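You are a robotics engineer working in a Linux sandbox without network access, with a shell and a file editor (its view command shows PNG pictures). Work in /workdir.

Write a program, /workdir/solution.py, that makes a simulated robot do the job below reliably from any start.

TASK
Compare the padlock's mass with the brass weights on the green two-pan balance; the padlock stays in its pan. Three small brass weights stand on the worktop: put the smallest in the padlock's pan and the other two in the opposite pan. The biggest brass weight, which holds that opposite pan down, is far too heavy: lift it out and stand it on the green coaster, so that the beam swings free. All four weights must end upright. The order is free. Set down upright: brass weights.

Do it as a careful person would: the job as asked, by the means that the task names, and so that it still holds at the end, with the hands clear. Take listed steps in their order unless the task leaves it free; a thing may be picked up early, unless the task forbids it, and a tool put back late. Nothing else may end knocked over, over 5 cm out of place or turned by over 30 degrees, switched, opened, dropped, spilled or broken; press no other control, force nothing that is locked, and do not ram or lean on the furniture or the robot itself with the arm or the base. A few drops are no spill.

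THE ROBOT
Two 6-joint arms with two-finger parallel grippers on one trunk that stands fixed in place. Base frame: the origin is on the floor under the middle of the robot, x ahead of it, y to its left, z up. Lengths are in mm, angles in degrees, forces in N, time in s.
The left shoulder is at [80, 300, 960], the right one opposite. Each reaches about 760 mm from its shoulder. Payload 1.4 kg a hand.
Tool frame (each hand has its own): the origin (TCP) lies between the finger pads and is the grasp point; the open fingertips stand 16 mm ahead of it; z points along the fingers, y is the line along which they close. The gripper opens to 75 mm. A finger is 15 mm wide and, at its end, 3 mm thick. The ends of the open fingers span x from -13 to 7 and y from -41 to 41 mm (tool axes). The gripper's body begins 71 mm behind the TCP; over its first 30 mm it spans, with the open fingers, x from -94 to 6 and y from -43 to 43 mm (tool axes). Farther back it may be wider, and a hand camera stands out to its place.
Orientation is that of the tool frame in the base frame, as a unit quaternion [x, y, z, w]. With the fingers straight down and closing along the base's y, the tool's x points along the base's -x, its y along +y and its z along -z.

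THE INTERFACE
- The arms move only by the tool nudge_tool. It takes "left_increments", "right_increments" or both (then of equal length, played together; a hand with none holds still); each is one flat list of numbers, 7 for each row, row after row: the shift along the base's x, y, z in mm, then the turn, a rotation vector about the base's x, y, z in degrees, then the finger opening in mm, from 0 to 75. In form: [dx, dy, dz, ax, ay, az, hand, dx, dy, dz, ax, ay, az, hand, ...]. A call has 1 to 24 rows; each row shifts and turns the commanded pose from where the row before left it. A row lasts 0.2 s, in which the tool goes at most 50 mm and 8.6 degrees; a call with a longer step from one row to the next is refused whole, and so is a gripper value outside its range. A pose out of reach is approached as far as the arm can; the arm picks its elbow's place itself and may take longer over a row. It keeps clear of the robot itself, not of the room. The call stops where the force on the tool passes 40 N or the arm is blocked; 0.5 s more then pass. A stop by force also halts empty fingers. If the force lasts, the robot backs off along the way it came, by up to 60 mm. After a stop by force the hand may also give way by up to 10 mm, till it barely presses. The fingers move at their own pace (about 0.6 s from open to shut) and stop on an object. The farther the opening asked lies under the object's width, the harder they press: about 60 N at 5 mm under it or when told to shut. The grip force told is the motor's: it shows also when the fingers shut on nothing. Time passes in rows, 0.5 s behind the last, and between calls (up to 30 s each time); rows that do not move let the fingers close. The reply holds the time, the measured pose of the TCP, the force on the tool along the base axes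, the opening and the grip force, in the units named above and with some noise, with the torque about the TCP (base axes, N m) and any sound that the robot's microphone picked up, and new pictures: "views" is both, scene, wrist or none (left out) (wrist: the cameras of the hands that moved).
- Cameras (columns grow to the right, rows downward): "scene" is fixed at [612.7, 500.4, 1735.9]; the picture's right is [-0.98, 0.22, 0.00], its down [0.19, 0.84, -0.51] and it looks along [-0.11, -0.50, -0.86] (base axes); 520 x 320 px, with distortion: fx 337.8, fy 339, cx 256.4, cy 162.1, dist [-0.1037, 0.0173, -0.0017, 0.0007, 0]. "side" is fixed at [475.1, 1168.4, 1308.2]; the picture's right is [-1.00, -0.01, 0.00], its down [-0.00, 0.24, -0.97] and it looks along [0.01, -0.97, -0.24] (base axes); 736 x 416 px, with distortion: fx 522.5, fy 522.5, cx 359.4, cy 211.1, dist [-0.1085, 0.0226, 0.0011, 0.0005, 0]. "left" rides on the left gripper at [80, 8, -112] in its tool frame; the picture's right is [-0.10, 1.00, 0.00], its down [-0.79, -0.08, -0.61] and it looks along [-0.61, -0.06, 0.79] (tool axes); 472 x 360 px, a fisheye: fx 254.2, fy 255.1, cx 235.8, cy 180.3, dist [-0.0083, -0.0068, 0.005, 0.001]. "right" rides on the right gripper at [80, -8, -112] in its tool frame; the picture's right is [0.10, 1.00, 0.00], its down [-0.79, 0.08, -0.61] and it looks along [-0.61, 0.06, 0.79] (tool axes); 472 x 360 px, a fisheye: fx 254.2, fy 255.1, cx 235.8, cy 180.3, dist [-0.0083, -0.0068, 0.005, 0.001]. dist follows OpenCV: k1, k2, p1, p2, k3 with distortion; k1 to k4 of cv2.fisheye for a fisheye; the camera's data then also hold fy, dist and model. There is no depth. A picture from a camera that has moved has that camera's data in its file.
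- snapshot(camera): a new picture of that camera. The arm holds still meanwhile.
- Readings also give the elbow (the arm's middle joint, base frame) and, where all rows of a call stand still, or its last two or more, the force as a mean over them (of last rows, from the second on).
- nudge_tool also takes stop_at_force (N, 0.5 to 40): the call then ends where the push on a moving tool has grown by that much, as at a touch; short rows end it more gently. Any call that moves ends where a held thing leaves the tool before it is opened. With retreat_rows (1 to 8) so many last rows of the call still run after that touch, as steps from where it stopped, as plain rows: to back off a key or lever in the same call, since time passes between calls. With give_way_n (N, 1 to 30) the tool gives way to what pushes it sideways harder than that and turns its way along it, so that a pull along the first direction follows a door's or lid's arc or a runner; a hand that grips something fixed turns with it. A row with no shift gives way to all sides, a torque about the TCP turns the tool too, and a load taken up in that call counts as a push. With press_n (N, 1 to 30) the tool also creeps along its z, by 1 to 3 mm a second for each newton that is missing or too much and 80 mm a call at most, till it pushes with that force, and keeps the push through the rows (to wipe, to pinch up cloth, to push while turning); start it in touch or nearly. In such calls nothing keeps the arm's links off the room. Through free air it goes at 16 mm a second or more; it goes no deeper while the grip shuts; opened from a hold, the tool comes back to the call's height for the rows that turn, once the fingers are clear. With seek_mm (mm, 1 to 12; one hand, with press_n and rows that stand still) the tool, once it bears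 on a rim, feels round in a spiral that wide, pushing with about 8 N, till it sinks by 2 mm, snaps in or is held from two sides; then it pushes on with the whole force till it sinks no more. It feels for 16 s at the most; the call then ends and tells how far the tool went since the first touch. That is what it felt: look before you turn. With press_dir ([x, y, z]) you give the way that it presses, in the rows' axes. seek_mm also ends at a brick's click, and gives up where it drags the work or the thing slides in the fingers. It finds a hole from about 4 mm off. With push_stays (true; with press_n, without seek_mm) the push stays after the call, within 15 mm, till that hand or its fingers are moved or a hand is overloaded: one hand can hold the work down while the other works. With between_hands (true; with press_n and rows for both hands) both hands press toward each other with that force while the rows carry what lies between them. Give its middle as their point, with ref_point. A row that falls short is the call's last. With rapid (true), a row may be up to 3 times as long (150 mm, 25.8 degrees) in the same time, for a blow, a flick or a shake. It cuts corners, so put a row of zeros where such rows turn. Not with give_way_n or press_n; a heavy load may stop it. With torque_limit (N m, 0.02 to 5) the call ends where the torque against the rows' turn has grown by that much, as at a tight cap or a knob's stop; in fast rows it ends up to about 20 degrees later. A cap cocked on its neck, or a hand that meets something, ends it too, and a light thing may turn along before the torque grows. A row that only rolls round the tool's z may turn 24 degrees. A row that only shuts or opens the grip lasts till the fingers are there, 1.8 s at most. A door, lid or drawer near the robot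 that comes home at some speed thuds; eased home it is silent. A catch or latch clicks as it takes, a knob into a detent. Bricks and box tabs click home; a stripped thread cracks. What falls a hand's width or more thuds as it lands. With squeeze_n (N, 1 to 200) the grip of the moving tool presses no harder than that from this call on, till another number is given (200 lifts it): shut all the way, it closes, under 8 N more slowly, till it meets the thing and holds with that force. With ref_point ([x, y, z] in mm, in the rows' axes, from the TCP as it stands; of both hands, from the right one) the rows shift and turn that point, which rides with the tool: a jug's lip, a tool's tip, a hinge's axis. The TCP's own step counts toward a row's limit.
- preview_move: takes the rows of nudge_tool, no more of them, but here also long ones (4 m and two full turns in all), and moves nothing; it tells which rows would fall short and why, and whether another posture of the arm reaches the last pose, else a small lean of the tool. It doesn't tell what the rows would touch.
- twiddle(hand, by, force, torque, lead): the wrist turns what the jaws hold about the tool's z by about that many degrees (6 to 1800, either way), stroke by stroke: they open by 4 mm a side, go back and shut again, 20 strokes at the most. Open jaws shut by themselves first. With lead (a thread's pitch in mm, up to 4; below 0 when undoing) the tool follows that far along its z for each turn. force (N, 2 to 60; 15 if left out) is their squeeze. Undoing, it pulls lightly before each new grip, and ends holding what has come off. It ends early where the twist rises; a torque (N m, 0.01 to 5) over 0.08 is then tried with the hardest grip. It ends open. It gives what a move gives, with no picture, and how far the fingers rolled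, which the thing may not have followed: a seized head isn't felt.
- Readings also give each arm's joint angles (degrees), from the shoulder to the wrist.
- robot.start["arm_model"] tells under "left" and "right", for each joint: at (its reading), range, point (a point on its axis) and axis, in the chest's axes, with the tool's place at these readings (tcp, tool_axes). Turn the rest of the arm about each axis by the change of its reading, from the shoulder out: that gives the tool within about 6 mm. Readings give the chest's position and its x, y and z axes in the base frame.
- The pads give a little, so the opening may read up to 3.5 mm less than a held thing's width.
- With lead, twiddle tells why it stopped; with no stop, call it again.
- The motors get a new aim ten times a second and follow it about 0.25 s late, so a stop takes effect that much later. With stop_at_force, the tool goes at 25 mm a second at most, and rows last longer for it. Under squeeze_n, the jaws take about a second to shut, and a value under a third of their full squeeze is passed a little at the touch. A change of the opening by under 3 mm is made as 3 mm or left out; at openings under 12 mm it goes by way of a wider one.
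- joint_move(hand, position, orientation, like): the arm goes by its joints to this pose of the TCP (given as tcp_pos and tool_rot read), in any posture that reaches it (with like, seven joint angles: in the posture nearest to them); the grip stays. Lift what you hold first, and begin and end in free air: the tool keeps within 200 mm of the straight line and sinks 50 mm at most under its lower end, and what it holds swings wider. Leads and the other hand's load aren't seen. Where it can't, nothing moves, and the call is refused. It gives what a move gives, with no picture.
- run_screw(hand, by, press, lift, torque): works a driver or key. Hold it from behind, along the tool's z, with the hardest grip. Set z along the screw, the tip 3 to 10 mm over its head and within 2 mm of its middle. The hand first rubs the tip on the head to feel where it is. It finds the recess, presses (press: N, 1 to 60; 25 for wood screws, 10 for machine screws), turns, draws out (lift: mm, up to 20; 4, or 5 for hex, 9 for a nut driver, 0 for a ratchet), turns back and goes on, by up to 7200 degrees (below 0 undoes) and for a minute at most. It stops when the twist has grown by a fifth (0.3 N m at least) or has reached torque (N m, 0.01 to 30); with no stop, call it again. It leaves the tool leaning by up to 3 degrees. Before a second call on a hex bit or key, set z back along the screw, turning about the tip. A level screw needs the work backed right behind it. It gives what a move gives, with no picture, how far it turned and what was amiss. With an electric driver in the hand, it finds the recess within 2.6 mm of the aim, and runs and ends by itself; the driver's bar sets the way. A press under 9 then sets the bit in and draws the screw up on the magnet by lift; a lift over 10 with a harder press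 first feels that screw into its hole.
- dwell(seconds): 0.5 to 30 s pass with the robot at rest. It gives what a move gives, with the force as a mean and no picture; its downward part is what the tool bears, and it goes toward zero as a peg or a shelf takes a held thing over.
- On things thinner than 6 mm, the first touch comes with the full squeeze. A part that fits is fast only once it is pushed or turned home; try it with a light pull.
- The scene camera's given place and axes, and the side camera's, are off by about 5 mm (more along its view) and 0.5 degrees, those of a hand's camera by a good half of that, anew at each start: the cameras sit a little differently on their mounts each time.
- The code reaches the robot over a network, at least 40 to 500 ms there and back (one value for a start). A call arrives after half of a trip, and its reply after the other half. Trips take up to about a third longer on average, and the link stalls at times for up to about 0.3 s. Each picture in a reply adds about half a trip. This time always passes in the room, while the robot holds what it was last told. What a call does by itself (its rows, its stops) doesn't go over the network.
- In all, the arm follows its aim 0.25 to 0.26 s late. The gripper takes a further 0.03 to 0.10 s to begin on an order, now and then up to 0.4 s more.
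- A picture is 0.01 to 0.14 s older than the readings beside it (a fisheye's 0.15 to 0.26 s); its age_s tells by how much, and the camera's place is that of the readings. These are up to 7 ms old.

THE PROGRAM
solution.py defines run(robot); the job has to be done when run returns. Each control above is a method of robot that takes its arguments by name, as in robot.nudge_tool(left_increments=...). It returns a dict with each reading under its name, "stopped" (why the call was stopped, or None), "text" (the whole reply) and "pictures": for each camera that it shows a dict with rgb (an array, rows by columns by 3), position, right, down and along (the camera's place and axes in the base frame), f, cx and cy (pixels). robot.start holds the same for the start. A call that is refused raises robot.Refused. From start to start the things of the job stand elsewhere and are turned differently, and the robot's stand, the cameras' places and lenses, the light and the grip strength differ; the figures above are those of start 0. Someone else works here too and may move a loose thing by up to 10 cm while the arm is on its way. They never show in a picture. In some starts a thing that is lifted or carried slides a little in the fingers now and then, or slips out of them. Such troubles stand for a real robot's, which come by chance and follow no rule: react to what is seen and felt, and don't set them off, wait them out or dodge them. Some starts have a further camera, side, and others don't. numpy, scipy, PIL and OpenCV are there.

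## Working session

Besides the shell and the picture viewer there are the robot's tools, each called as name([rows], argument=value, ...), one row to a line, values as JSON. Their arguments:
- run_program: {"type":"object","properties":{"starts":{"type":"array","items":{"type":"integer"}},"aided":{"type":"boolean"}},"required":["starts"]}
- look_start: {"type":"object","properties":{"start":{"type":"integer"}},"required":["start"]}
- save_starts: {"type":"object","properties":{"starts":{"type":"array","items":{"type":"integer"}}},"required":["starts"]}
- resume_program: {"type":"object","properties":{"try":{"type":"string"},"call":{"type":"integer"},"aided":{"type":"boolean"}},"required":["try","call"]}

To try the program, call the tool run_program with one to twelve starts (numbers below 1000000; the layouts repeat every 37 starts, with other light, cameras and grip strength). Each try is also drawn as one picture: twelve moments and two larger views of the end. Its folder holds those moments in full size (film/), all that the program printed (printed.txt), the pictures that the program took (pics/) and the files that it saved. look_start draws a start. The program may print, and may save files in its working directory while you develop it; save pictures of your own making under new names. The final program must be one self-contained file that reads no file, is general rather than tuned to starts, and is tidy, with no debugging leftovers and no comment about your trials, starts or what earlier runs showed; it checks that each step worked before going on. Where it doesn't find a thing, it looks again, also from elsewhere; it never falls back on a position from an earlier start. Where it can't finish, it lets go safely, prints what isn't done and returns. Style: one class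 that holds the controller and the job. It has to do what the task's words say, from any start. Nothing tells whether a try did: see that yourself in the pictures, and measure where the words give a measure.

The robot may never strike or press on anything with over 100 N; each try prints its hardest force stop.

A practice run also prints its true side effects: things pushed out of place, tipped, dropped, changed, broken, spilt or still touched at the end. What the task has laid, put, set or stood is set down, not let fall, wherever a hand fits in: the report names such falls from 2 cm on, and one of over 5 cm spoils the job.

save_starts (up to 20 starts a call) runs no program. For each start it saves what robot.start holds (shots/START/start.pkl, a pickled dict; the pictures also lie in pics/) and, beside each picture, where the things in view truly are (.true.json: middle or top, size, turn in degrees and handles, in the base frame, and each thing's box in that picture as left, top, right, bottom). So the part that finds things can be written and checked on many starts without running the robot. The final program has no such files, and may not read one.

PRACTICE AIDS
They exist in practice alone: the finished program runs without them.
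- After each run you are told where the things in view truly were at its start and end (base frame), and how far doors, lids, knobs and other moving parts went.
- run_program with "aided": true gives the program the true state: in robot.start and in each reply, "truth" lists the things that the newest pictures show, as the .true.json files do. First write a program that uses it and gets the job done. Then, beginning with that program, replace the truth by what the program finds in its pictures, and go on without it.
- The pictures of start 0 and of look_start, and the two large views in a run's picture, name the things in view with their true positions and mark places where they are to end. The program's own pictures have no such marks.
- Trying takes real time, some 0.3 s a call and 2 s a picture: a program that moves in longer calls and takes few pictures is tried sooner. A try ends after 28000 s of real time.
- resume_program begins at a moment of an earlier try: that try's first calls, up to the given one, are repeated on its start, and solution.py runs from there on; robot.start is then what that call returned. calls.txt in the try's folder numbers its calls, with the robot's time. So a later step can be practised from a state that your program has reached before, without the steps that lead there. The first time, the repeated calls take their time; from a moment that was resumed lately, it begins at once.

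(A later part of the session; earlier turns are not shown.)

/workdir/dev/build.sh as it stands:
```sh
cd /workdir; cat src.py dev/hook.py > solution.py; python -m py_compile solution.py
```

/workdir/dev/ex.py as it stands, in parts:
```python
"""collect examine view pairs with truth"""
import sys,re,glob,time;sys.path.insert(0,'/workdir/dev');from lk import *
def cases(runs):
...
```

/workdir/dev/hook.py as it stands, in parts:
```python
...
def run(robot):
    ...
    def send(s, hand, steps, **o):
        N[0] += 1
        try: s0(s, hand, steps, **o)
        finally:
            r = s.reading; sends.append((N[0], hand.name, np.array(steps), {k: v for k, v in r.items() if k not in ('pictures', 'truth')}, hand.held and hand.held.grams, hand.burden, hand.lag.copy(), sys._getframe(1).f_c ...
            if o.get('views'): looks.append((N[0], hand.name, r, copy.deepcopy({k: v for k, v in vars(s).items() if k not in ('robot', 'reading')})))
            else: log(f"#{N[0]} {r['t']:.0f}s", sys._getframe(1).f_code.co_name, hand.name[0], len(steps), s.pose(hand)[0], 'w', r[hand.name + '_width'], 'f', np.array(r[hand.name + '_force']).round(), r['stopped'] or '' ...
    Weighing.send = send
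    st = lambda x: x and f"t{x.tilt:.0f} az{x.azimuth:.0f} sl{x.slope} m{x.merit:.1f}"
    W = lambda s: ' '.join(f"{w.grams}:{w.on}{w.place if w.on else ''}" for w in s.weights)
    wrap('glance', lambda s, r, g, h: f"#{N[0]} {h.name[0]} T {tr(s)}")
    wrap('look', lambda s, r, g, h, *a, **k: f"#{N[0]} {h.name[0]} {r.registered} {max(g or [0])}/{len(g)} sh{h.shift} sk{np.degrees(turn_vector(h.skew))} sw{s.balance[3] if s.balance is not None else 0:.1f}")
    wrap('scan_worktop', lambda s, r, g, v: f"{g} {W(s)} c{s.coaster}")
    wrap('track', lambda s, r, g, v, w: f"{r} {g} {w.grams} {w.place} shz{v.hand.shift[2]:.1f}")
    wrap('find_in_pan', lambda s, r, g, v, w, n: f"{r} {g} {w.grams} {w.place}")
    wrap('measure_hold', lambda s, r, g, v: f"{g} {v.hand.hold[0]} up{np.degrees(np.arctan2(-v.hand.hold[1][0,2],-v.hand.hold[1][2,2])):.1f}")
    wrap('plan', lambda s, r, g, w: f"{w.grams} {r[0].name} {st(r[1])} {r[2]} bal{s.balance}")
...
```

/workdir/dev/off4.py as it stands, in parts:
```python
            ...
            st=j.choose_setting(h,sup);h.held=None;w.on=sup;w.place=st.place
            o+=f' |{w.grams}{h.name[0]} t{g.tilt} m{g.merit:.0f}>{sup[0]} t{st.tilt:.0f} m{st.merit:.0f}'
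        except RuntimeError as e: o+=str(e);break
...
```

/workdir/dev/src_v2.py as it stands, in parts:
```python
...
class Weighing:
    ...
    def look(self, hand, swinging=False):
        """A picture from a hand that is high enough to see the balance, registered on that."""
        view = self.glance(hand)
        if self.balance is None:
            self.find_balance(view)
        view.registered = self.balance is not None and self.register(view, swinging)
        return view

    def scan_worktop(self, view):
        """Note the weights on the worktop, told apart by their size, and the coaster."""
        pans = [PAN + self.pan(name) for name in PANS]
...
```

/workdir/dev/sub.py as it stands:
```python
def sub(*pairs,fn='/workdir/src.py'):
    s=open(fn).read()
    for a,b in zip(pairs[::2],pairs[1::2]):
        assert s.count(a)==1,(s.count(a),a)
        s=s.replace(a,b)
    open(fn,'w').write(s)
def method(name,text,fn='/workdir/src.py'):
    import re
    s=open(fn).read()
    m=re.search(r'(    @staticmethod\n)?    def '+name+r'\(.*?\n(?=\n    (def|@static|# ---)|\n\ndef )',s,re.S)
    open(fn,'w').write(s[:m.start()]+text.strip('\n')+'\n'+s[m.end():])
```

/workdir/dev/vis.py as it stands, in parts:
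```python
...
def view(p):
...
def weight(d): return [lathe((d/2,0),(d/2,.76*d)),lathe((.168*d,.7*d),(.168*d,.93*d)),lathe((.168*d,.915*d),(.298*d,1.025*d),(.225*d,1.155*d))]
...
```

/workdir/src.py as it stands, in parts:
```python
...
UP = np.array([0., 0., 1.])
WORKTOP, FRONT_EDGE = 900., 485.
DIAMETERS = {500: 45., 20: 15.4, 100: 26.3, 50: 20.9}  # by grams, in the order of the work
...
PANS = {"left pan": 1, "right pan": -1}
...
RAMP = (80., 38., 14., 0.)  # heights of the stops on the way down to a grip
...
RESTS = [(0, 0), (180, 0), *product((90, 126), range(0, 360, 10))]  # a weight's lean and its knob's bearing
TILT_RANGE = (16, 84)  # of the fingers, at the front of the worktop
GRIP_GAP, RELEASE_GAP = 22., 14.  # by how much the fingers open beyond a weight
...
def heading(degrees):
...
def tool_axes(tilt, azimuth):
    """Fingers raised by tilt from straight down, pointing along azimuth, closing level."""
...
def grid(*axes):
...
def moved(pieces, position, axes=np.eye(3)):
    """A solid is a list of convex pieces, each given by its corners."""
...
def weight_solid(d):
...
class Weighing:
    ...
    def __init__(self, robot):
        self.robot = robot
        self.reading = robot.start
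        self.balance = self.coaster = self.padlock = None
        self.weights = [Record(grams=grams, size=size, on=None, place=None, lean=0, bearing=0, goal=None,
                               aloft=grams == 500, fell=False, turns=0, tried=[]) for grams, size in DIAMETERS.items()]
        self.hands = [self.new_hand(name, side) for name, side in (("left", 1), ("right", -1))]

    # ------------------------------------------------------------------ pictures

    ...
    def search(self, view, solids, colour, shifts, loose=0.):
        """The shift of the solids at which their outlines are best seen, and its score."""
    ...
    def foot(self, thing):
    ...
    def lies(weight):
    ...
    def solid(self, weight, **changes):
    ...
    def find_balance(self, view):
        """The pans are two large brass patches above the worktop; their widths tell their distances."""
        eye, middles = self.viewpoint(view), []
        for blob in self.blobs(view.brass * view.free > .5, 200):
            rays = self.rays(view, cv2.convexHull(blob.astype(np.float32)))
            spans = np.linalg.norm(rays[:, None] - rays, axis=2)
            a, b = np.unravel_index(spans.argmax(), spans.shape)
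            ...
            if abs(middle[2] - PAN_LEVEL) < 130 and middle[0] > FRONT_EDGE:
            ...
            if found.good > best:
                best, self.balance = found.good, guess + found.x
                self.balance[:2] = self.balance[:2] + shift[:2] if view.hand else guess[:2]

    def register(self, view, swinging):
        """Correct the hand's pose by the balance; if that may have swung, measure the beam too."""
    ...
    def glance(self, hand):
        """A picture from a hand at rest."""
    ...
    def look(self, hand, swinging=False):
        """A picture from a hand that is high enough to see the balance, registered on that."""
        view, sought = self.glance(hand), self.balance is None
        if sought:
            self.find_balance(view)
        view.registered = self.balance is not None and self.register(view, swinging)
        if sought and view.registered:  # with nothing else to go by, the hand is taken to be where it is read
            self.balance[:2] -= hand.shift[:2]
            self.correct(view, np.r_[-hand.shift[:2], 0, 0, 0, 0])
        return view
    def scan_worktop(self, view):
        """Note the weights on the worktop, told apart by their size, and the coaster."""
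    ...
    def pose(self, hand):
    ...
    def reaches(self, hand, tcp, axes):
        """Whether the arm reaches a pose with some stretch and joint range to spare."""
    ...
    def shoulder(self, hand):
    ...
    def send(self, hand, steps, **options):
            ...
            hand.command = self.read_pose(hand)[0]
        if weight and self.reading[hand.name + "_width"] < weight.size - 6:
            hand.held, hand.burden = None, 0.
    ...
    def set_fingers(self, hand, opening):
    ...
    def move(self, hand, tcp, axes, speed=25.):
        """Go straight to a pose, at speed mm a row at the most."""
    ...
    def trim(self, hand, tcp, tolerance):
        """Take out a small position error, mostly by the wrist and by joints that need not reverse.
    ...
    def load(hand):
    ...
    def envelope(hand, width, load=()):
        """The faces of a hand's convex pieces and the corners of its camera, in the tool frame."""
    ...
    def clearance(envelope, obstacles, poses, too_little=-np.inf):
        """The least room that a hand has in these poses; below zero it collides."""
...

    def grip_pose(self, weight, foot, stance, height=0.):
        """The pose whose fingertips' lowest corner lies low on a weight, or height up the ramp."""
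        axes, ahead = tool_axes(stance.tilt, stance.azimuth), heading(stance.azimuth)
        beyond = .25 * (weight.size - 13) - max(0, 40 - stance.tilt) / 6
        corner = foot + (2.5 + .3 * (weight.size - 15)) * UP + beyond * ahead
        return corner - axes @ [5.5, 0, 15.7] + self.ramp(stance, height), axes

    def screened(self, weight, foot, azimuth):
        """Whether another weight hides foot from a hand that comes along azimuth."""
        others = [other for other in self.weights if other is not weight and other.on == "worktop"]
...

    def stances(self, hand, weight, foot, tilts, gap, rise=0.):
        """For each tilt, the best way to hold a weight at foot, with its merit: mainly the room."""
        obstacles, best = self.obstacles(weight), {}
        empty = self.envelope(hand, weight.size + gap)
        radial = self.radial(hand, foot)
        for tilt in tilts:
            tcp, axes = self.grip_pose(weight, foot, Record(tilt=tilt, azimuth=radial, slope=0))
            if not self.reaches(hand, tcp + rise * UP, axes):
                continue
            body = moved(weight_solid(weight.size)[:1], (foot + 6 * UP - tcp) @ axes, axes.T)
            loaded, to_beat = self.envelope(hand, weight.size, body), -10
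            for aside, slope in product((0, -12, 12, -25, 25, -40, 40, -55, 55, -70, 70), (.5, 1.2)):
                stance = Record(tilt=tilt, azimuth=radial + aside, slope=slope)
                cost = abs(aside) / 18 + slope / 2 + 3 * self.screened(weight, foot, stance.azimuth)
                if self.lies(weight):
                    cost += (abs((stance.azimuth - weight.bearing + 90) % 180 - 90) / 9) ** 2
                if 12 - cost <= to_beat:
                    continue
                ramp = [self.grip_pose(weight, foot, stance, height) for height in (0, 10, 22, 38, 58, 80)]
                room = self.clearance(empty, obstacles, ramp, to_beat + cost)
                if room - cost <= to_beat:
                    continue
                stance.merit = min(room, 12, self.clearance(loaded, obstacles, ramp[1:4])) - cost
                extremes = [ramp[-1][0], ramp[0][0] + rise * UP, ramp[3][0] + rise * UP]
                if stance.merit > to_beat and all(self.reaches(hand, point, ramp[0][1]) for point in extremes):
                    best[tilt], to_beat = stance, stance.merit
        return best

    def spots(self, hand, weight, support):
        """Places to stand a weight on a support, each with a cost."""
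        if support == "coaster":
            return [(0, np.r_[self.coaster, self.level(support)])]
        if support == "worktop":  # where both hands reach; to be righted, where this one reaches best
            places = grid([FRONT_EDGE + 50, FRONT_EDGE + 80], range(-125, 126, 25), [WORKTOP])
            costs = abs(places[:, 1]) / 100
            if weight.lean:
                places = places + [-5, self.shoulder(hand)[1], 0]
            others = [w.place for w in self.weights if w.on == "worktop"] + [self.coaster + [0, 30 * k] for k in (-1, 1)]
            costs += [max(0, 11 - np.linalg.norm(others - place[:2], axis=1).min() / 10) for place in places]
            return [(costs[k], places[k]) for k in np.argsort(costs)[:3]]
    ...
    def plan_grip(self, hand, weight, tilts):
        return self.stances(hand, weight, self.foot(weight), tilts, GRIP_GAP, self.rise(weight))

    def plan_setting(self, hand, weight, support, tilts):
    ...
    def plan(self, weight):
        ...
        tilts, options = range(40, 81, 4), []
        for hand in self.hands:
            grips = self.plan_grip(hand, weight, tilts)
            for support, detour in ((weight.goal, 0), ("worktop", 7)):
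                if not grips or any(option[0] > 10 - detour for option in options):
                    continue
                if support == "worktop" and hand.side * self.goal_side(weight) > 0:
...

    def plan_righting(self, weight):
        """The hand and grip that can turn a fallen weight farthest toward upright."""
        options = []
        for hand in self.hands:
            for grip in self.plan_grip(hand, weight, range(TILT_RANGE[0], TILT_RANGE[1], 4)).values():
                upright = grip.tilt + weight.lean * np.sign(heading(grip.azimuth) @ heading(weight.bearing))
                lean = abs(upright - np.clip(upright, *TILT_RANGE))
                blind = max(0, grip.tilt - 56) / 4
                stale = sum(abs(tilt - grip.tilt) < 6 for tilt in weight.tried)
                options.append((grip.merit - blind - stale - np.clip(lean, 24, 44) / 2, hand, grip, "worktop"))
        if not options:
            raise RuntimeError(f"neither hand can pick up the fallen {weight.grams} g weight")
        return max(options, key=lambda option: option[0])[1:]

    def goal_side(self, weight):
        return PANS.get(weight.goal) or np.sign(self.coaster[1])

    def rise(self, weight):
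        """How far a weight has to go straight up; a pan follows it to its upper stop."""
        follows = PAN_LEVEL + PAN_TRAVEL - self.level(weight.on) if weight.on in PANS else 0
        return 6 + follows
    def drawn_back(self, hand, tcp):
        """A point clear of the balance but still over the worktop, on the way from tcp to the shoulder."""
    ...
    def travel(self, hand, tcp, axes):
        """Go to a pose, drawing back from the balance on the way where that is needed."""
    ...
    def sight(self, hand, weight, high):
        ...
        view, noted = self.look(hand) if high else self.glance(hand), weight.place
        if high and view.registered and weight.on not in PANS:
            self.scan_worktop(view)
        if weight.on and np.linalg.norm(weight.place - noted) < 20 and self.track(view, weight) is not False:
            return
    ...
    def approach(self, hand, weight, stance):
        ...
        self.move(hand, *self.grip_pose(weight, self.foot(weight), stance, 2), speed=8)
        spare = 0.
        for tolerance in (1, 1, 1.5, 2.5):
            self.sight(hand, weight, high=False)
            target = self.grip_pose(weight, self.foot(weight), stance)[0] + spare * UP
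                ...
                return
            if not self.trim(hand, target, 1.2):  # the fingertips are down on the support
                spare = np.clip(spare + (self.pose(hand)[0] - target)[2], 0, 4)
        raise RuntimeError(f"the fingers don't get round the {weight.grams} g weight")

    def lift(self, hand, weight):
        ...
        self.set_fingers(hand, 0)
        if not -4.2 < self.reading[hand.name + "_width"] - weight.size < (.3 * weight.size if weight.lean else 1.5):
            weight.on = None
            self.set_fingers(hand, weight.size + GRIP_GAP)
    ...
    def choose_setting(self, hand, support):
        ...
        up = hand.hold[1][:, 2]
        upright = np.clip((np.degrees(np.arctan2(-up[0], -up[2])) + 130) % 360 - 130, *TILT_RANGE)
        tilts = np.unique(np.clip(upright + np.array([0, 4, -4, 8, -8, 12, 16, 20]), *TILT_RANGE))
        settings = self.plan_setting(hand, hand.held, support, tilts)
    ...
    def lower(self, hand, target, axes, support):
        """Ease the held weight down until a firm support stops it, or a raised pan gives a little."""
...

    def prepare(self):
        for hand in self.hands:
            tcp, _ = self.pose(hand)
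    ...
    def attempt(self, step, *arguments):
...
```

```bash
cd /workdir && cp src.py dev/src_v5.py && cat > /tmp/e1.py <<'EOF'
import sys; sys.path.insert(0,'/workdir/dev')
from sub import *
# frame anchoring and flipped yaw
sub('''        self.balance = self.coaster = self.padlock = None
        self.weights = [Record(grams=grams, size=size, on=None, place=None, lean=0, bearing=0, goal=None,
                               aloft=grams == 500, fell=False, turns=0, tried=[]) for grams, size in DIAMETERS.items()]
''','''        self.balance = self.coaster = self.padlock = None
        self.anchored = False
        self.weights = [Record(grams=grams, size=size, on=None, place=None, lean=0, bearing=0, goal=None,
                               aloft=grams == 500, fell=False, turns=0, tried=[])
                        for grams, size in DIAMETERS.items()]
''',
'''                best, self.balance = found.good, guess + found.x
                self.balance[:2] = self.balance[:2] + shift[:2] if view.hand else guess[:2]
''','''                best, self.balance, self.anchored = found.good, guess + found.x, False
                self.balance[:2] = self.balance[:2] + shift[:2] if view.hand else guess[:2]
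                if np.cos(self.balance[2]) < 0:  # the pans were taken for each other
                    self.balance[2:] = self.balance[2] % (2 * np.pi) - np.pi, -self.balance[3]
''',
'''        view, sought = self.glance(hand), self.balance is None
        if sought:
            self.find_balance(view)
        view.registered = self.balance is not None and self.register(view, swinging)
        if sought and view.registered:  # with nothing else to go by, the hand is taken to be where it is read
            self.balance[:2] -= hand.shift[:2]
''','''        view = self.glance(hand)
        if self.balance is None:
            self.find_balance(view)
        view.registered = self.balance is not None and self.register(view, swinging)
        if view.registered and not self.anchored:  # the first hand to see it is taken to be where it is read
            self.anchored = True
            self.balance[:2] -= hand.shift[:2]
''')
# slip check, knob grip
sub('''self.reading[hand.name + "_width"] < weight.size - 6:''','''self.reading[hand.name + "_width"] < weight.size / 4:''')
method('grip_pose','''
    def grip_pose(self, weight, foot, stance, height=0.):
        """The pose with the fingertips' lowest corner low on a weight's body or knob, or up the ramp."""
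        axes, ahead = tool_axes(stance.tilt, stance.azimuth), heading(stance.azimuth)
        beyond = .25 * (weight.size - 13) - max(0, 40 - stance.tilt) / 6
        above = .82 * weight.size if stance.by_knob else (.3 + weight.lean / 700) * weight.size - 2
        corner = foot + above * UP + beyond * ahead
        return corner - axes @ [5.5, 0, 15.7] + self.ramp(stance, height), axes
''')
method('stances','''
    def stances(self, hand, weight, foot, tilts, gap, rise=0.):
        """For each tilt, the best way to hold a weight at foot, with its merit: mainly the room."""
        obstacles, best = self.obstacles(weight), {}
        empty = self.envelope(hand, weight.size + gap)
        radial = self.radial(hand, foot)
        holds = (False, True) if weight.on == "worktop" and weight.grams < 500 and not weight.lean else (False,)
        for tilt in tilts:
            straight = Record(tilt=tilt, azimuth=radial, slope=0, by_knob=False)
            tcp, axes = self.grip_pose(weight, foot, straight)
            if not self.reaches(hand, tcp + rise * UP, axes):
                continue
            body = moved(weight_solid(weight.size)[:1], (foot + 6 * UP - tcp) @ axes, axes.T)
            loaded, to_beat = self.envelope(hand, weight.size, body), -10
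            for by_knob, aside, slope in product(holds, ASIDES, (.5, 1.2)):
                stance = Record(tilt=tilt, azimuth=radial + aside, slope=slope, by_knob=by_knob)
                cost = abs(aside) / 18 + slope / 2 + 4 * by_knob + 3 * self.screened(weight, foot, stance.azimuth)
                if self.lies(weight) and weight.lean < 180:
                    cost += (abs((stance.azimuth - weight.bearing + 90) % 180 - 90) / 9) ** 2
                if 12 - cost <= to_beat:
                    continue
                ramp = [self.grip_pose(weight, foot, stance, height) for height in (0, 10, 22, 38, 58, 80)]
                room = self.clearance(empty, obstacles, ramp, to_beat + cost)
                if room - cost <= to_beat:
                    continue
                stance.merit = min(room, 12, self.clearance(loaded, obstacles, ramp[1:4])) - cost
                extremes = [ramp[-1][0], ramp[0][0] + rise * UP, ramp[3][0] + rise * UP]
                if stance.merit > to_beat and all(self.reaches(hand, point, ramp[0][1]) for point in extremes):
                    best[tilt], to_beat = stance, stance.merit
        return best
''')
sub('''TILT_RANGE = (16, 84)''','''ASIDES = (0, -12, 12, -25, 25, -40, 40, -55, 55, -70, 70)  # of the fingers, from the line to the shoulder
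TILT_RANGE = (16, 84)''')
# stations
sub('''            places = grid([FRONT_EDGE + 50, FRONT_EDGE + 80], range(-125, 126, 25), [WORKTOP])
            costs = abs(places[:, 1]) / 100
            if weight.lean:
                places = places + [-5, self.shoulder(hand)[1], 0]
            others = [w.place for w in self.weights if w.on == "worktop"] + [self.coaster + [0, 30 * k] for k in (-1, 1)]
''','''            places = grid([FRONT_EDGE + 47, FRONT_EDGE + 77], range(-325, 326, 25), [WORKTOP])
            costs = ((places[:, 1] - 270 * hand.side * (weight.lean > 0)) / 90) ** 2
            others = [other.place for other in self.weights if other.on == "worktop"]
            others += [self.coaster + [0, aside] for aside in (-30, 30)]
''')
method('plan_righting','''
    def plan_righting(self, weight):
        """The hand and grip that can turn a fallen weight farthest toward upright."""
        options = []
        for hand in self.hands:
            for grip in self.plan_grip(hand, weight, range(*TILT_RANGE, 4)).values():
                upright = grip.tilt + weight.lean * np.sign(heading(grip.azimuth) @ heading(weight.bearing))
                lean = abs((upright - self.nearest_tilt(upright) + 180) % 360 - 180)
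                blind = max(0, grip.tilt - 56) / 4
                stale = sum(abs(tilt - grip.tilt) < 6 for tilt in weight.tried)
                merit = grip.merit - blind - stale - np.clip(lean, 24, 44) / 2 - max(0, lean - 100) / 4
                options.append((merit, hand, grip, "worktop"))
        if not options:
            raise RuntimeError(f"neither hand can pick up the fallen {weight.grams} g weight")
        return max(options, key=lambda option: option[0])[1:]

    @staticmethod
    def nearest_tilt(tilt):
        return np.clip((tilt + 130) % 360 - 130, *TILT_RANGE)
''')
sub('''        upright = np.clip((np.degrees(np.arctan2(-up[0], -up[2])) + 130) % 360 - 130, *TILT_RANGE)
''','''        upright = self.nearest_tilt(np.degrees(np.arctan2(-up[0], -up[2])))
''')
# wider first look, less pushing
sub('''        if high and view.registered and weight.on not in PANS:
            self.scan_worktop(view)
''','''        if high and weight.on not in PANS:
            if view.registered and not weight.lean:
                self.scan_worktop(view)
            else:
                shifts = grid(range(-14, 15), range(-14, 15), [0])
                weight.place = noted + self.search(view, [self.solid(weight)], view.brass, shifts)[0][:2]
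''',
'''        spare = 0.
        for tolerance in (1, 1, 1.5, 2.5):
''','''        spare, tolerances = 0., [1, 1, 1.5, 2.5]
        while tolerances:
            tolerance = tolerances.pop(0)
''',
'''            if not self.trim(hand, target, 1.2):  # the fingertips are down on the support
                spare = np.clip(spare + (self.pose(hand)[0] - target)[2], 0, 4)
''','''            if tolerances and not self.trim(hand, target, 1.2):  # the fingertips are down on the support
                spare = np.clip(spare + (self.pose(hand)[0] - target)[2], 0, 4)
                tolerances = tolerances[1:] or tolerances
''',
'''        if not -4.2 < self.reading[hand.name + "_width"] - weight.size < (.3 * weight.size if weight.lean else 1.5):
''','''        least = weight.size * (.6 if hand.way_out.by_knob else 1) - 4.2
        most = 1.3 * weight.size if weight.lean else weight.size + 1.5
        if not least < self.reading[hand.name + "_width"] < most:
''')
sub('''    def prepare(self):
''','''    def let_go(self, hand):
        """The last resort for a weight still held: lower it onto the front of the worktop and open."""
        tcp, axes = self.pose(hand)
        lowest = (np.vstack(self.load(hand)) @ axes[2]).min()
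        target = np.r_[self.drawn_back(hand, tcp)[:2], WORKTOP - lowest]
        self.travel(hand, target + 11 * UP, axes)
        self.lower(hand, target, axes, "worktop")
        hand.held.on, hand.held, hand.burden = None, None, 0.
        self.set_fingers(hand, 75)
        self.move(hand, target + RAMP[0] * UP, axes)

    def prepare(self):
''',
'''        for hand in self.hands:
            self.attempt(self.park, hand)
''','''        for hand in self.hands:
            if hand.held:
                self.attempt(self.let_go, hand)
            self.attempt(self.park, hand)
''')
EOF
python3 /tmp/e1.py && sed -i 's/m{g.merit:.0f}>/m{g.merit:.0f}{"K"*g.by_knob}>/' dev/off4.py && sed -i "s/sl{x.slope} m/sl{x.slope}{'K'*x.by_knob} m/" dev/hook.py && python3 - <<'EOF'
import re
s=open('/workdir/dev/off4.py').read()
print([l for l in s.splitlines() if 'by_knob' in l])
EOF
(timeout 560 python3 dev/off4.py 0 1 2 3 4 5 6 7 8 9 10 11 12 13 14 15 16 17 > /tmp/o4a.txt 2>&1 &) ; timeout 560 python3 dev/off4.py 18 19 20 21 22 23 24 25 26 27 28 29 30 31 32 33 34 35 36 > /tmp/o4b.txt 2>&1; cat /tmp/o4a.txt /tmp/o4b.txt
```

```text
['            o+=f\' |{w.grams}{h.name[0]} t{g.tilt} m{g.merit:.0f}{"K"*g.by_knob}>{sup[0]} t{st.tilt:.0f} m{st.merit:.0f}\'']
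0 |500r t76 m10>c t76 m11 |20l t56 m12>l t56 m9 |100r t52 m10>r t60 m9 |50r t52 m12>r t52 m10 9s
1 |500r t76 m10>c t80 m11 |20l t56 m12>l t56 m9 |100r t48 m12>r t60 m9 |50r t52 m12>r t52 m10 8s
2 |500r t68 m10>w t68 m10 |500l t40 m12>c t40 m12 |20l t56 m12>l t56 m9 |100r t56 m12>r t60 m9 |50r t52 m11>r t52 m10 9s
3 |500r t68 m10>c t68 m11 |20l t56 m11>l t56 m9 |100r t56 m12>r t60 m9 |50r t52 m12>r t52 m10 9s
4 |500r t72 m10>c t72 m11 |20l t56 m12>l t56 m9 |100r t48 m12>r t60 m9 |50r t52 m12>r t52 m10 8s
5 |500r t72 m10>c t72 m11 |20l t56 m12>l t56 m9 |100r t48 m12>r t60 m9 |50r t52 m12>r t52 m10 8s
6 |500r t68 m10>c t68 m11 |20l t56 m12>l t56 m9 |100r t56 m12>r t60 m9 |50r t52 m12>r t52 m10 9s
7 |500r t72 m10>c t72 m11 |20l t56 m12>l t56 m9 |100r t56 m12>r t60 m9 |50r t52 m11>r t52 m10 9s
8 |500r t64 m11>c t64 m11 |20l t56 m12>l t56 m8 |100r t56 m12>r t56 m9 |50r t56 m12>r t56 m11 10s
9 |500r t68 m10>c t68 m12 |20l t56 m11>l t56 m9 |100r t48 m12>r t60 m9 |50r t52 m12>r t52 m10 8s
10 |500r t72 m11>c t72 m10 |20l t56 m10>l t56 m8 |100r t56 m11>r t56 m9 |50r t52 m10>r t56 m11 11s
11 |500r t64 m11>w t64 m12 |500l t40 m12>c t40 m12 |20l t56 m10>l t56 m8 |100r t48 m12>r t56 m9 |50r t56 m12>r t56 m11 10s
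12 |500r t68 m10>w t68 m11 |500l t40 m12>c t40 m12 |20l t56 m12>l t56 m9 |100r t56 m12>r t60 m9 |50r t52 m12>r t52 m10 10s
13 |500r t68 m10>w t68 m10 |500l t44 m12>c t44 m12 |20l t56 m12>l t56 m9 |100r t56 m12>r t60 m9 |50r t52 m12>r t52 m10 9s
14 |500r t76 m10>c t80 m10 |20l t56 m12>l t56 m9 |100r t48 m12>r t60 m9 |50r t52 m12>r t52 m10 9s
15 |500r t68 m10>w t68 m10 |500l t40 m12>c t40 m12 |20l t56 m12>l t56 m9 |100r t56 m12>r t60 m9 |50r t52 m10>r t52 m10 10s
16 |500r t64 m11>c t64 m12 |20l t56 m12>l t56 m8 |100r t56 m12>r t56 m9 |50r t56 m11>r t56 m11 9s
17 |500r t64 m11>w t64 m12 |500l t48 m12>c t48 m12 |20l t56 m12>l t56 m8 |100r t56 m12>r t56 m9 |50r t56 m12>r t56 m11 10s
18 |500r t68 m10>w t68 m8 |500l t40 m12>c t40 m12 |20l t56 m12>l t56 m9 |100r t56 m11>r t60 m9 |50r t52 m12>r t52 m10 9s
19 |500r t68 m10>w t68 m12 |500l t40 m12>c t40 m12 |20l t56 m12>l t56 m9 |100r t56 m12>r t60 m9 |50r t52 m12>r t52 m10 9s
20 |500r t68 m10>w t68 m9 |500l t40 m12>c t40 m12 |20l t56 m12>l t56 m9 |100r t48 m12>r t60 m9 |50r t52 m11>r t52 m10 9s
21 |500r t68 m10>w t68 m12 |500l t40 m12>c t40 m12 |20l t56 m11>l t56 m9 |100r t48 m12>r t60 m9 |50r t52 m12>r t52 m10 9s
22 |500r t76 m10>c t80 m10 |20l t52 m5>l t52 m8 |100r t48 m12>r t60 m9 |50r t48 m12>r t52 m10 9s
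23 |500r t68 m10>w t68 m10 |500l t48 m12>c t48 m12 |20l t56 m12>l t56 m9 |100r t48 m10>r t60 m9 |50r t52 m10>r t52 m10 9s
24 |500r t72 m10>c t72 m11 |20l t56 m12>l t56 m9 |100r t56 m12>r t60 m9 |50r t56 m-0K>r t56 m10 8s
25 |500r t68 m10>c t68 m11 |20l t56 m12>l t56 m9 |100r t56 m12>r t60 m9 |50r t52 m12>r t52 m10 9s
26 |500r t68 m10>c t68 m11 |20l t56 m12>l t56 m9 |100r t56 m12>r t60 m9 |50r t52 m12>r t52 m10 9s
27 |500r t64 m11>c t64 m11 |20l t56 m12>l t56 m8 |100r t48 m12>r t56 m9 |50r t56 m12>r t56 m11 9s
28 |500r t64 m11>w t64 m10 |500l t40 m12>c t40 m12 |20l t52 m8>l t56 m8 |100r t56 m12>r t56 m9 |50r t52 m9>r t56 m11 11s
29 |500r t72 m11>c t72 m10 |20l t56 m11>l t56 m8 |100r t56 m12>r t56 m9 |50r t56 m12>r t56 m11 10s
30 |500r t76 m10>c t80 m10 |20l t44 m8>l t52 m8 |100r t48 m12>r t60 m9 |50r t52 m12>r t52 m10 9s
31 |500r t76 m10>c t76 m9 |20l t52 m8K>l t56 m8 |100r t56 m12>r t56 m9 |50r t56 m12>r t56 m11 10s
32 |500r t64 m11>w t64 m11 |500l t40 m12>c t40 m12 |20l t56 m12>l t56 m8 |100r t56 m12>r t56 m9 |50r t56 m12>r t56 m11 10s
33 |500r t68 m10>w t68 m11 |500l t44 m12>c t44 m12 |20l t56 m12>l t56 m9 |100r t48 m12>r t60 m9 |50r t52 m12>r t52 m10 9s
34 |500r t68 m10>w t68 m11 |500l t40 m12>c t40 m12 |20l t56 m12>l t56 m9 |100r t56 m12>r t60 m9 |50r t52 m12>r t52 m10 9s
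35 |500r t68 m10>w t68 m10 |500l t40 m12>c t40 m12 |20l t56 m12>l t56 m9 |100r t48 m12>r t60 m9 |50r t52 m12>r t52 m10 8s
36 |500r t64 m11>c t64 m12 |20r t52 m3>l t64 m5 |100r t52 m9>r t56 m9 |50r t56 m12>r t56 m11 10s
```

```bash
cd /workdir && cat > /tmp/e2.py <<'EOF'
import sys; sys.path.insert(0,'/workdir/dev')
from sub import *
sub('''tilts, gap, rise=0.):''','''tilts, gap, rise=0., holds=(False,)):''',
'''        holds = (False, True) if weight.on == "worktop" and weight.grams < 500 and not weight.lean else (False,)
''','',
'''                cost = abs(aside) / 18 + slope / 2 + 4 * by_knob + 3 * self.screened(weight, foot, stance.azimuth)
''','''                cost = abs(aside) / 18 + slope / 2 + 3 * self.screened(weight, foot, stance.azimuth) + 6 * by_knob
''',
'''        return self.stances(hand, weight, self.foot(weight), tilts, GRIP_GAP, self.rise(weight))
''','''        """For each tilt, the best grip; where room is short a small weight may be taken by its knob."""
        holds = (False, True) if weight.grams < 500 and not weight.lean else (False,)
        return self.stances(hand, weight, self.foot(weight), tilts, GRIP_GAP, self.rise(weight), holds)
''')
EOF
python3 /tmp/e2.py && python3 dev/off4.py 22 24 31 36 && sh dev/build.sh
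```

```text
22 |500r t76 m10>c t80 m10 |20l t52 m5>l t52 m8 |100r t48 m12>r t60 m9 |50r t48 m12>r t52 m10 8s
24 |500r t72 m10>c t72 m11 |20l t56 m12>l t56 m9 |100r t56 m12>r t60 m9 |50r t52 m-1>r t52 m10 7s
31 |500r t76 m10>c t76 m9 |20l t48 m8>l t56 m8 |100r t56 m12>r t56 m9 |50r t56 m12>r t56 m11 8s
36 |500r t64 m11>c t64 m12 |20r t52 m3>l t64 m5 |100r t52 m9>r t56 m9 |50r t56 m12>r t56 m11 9s
```

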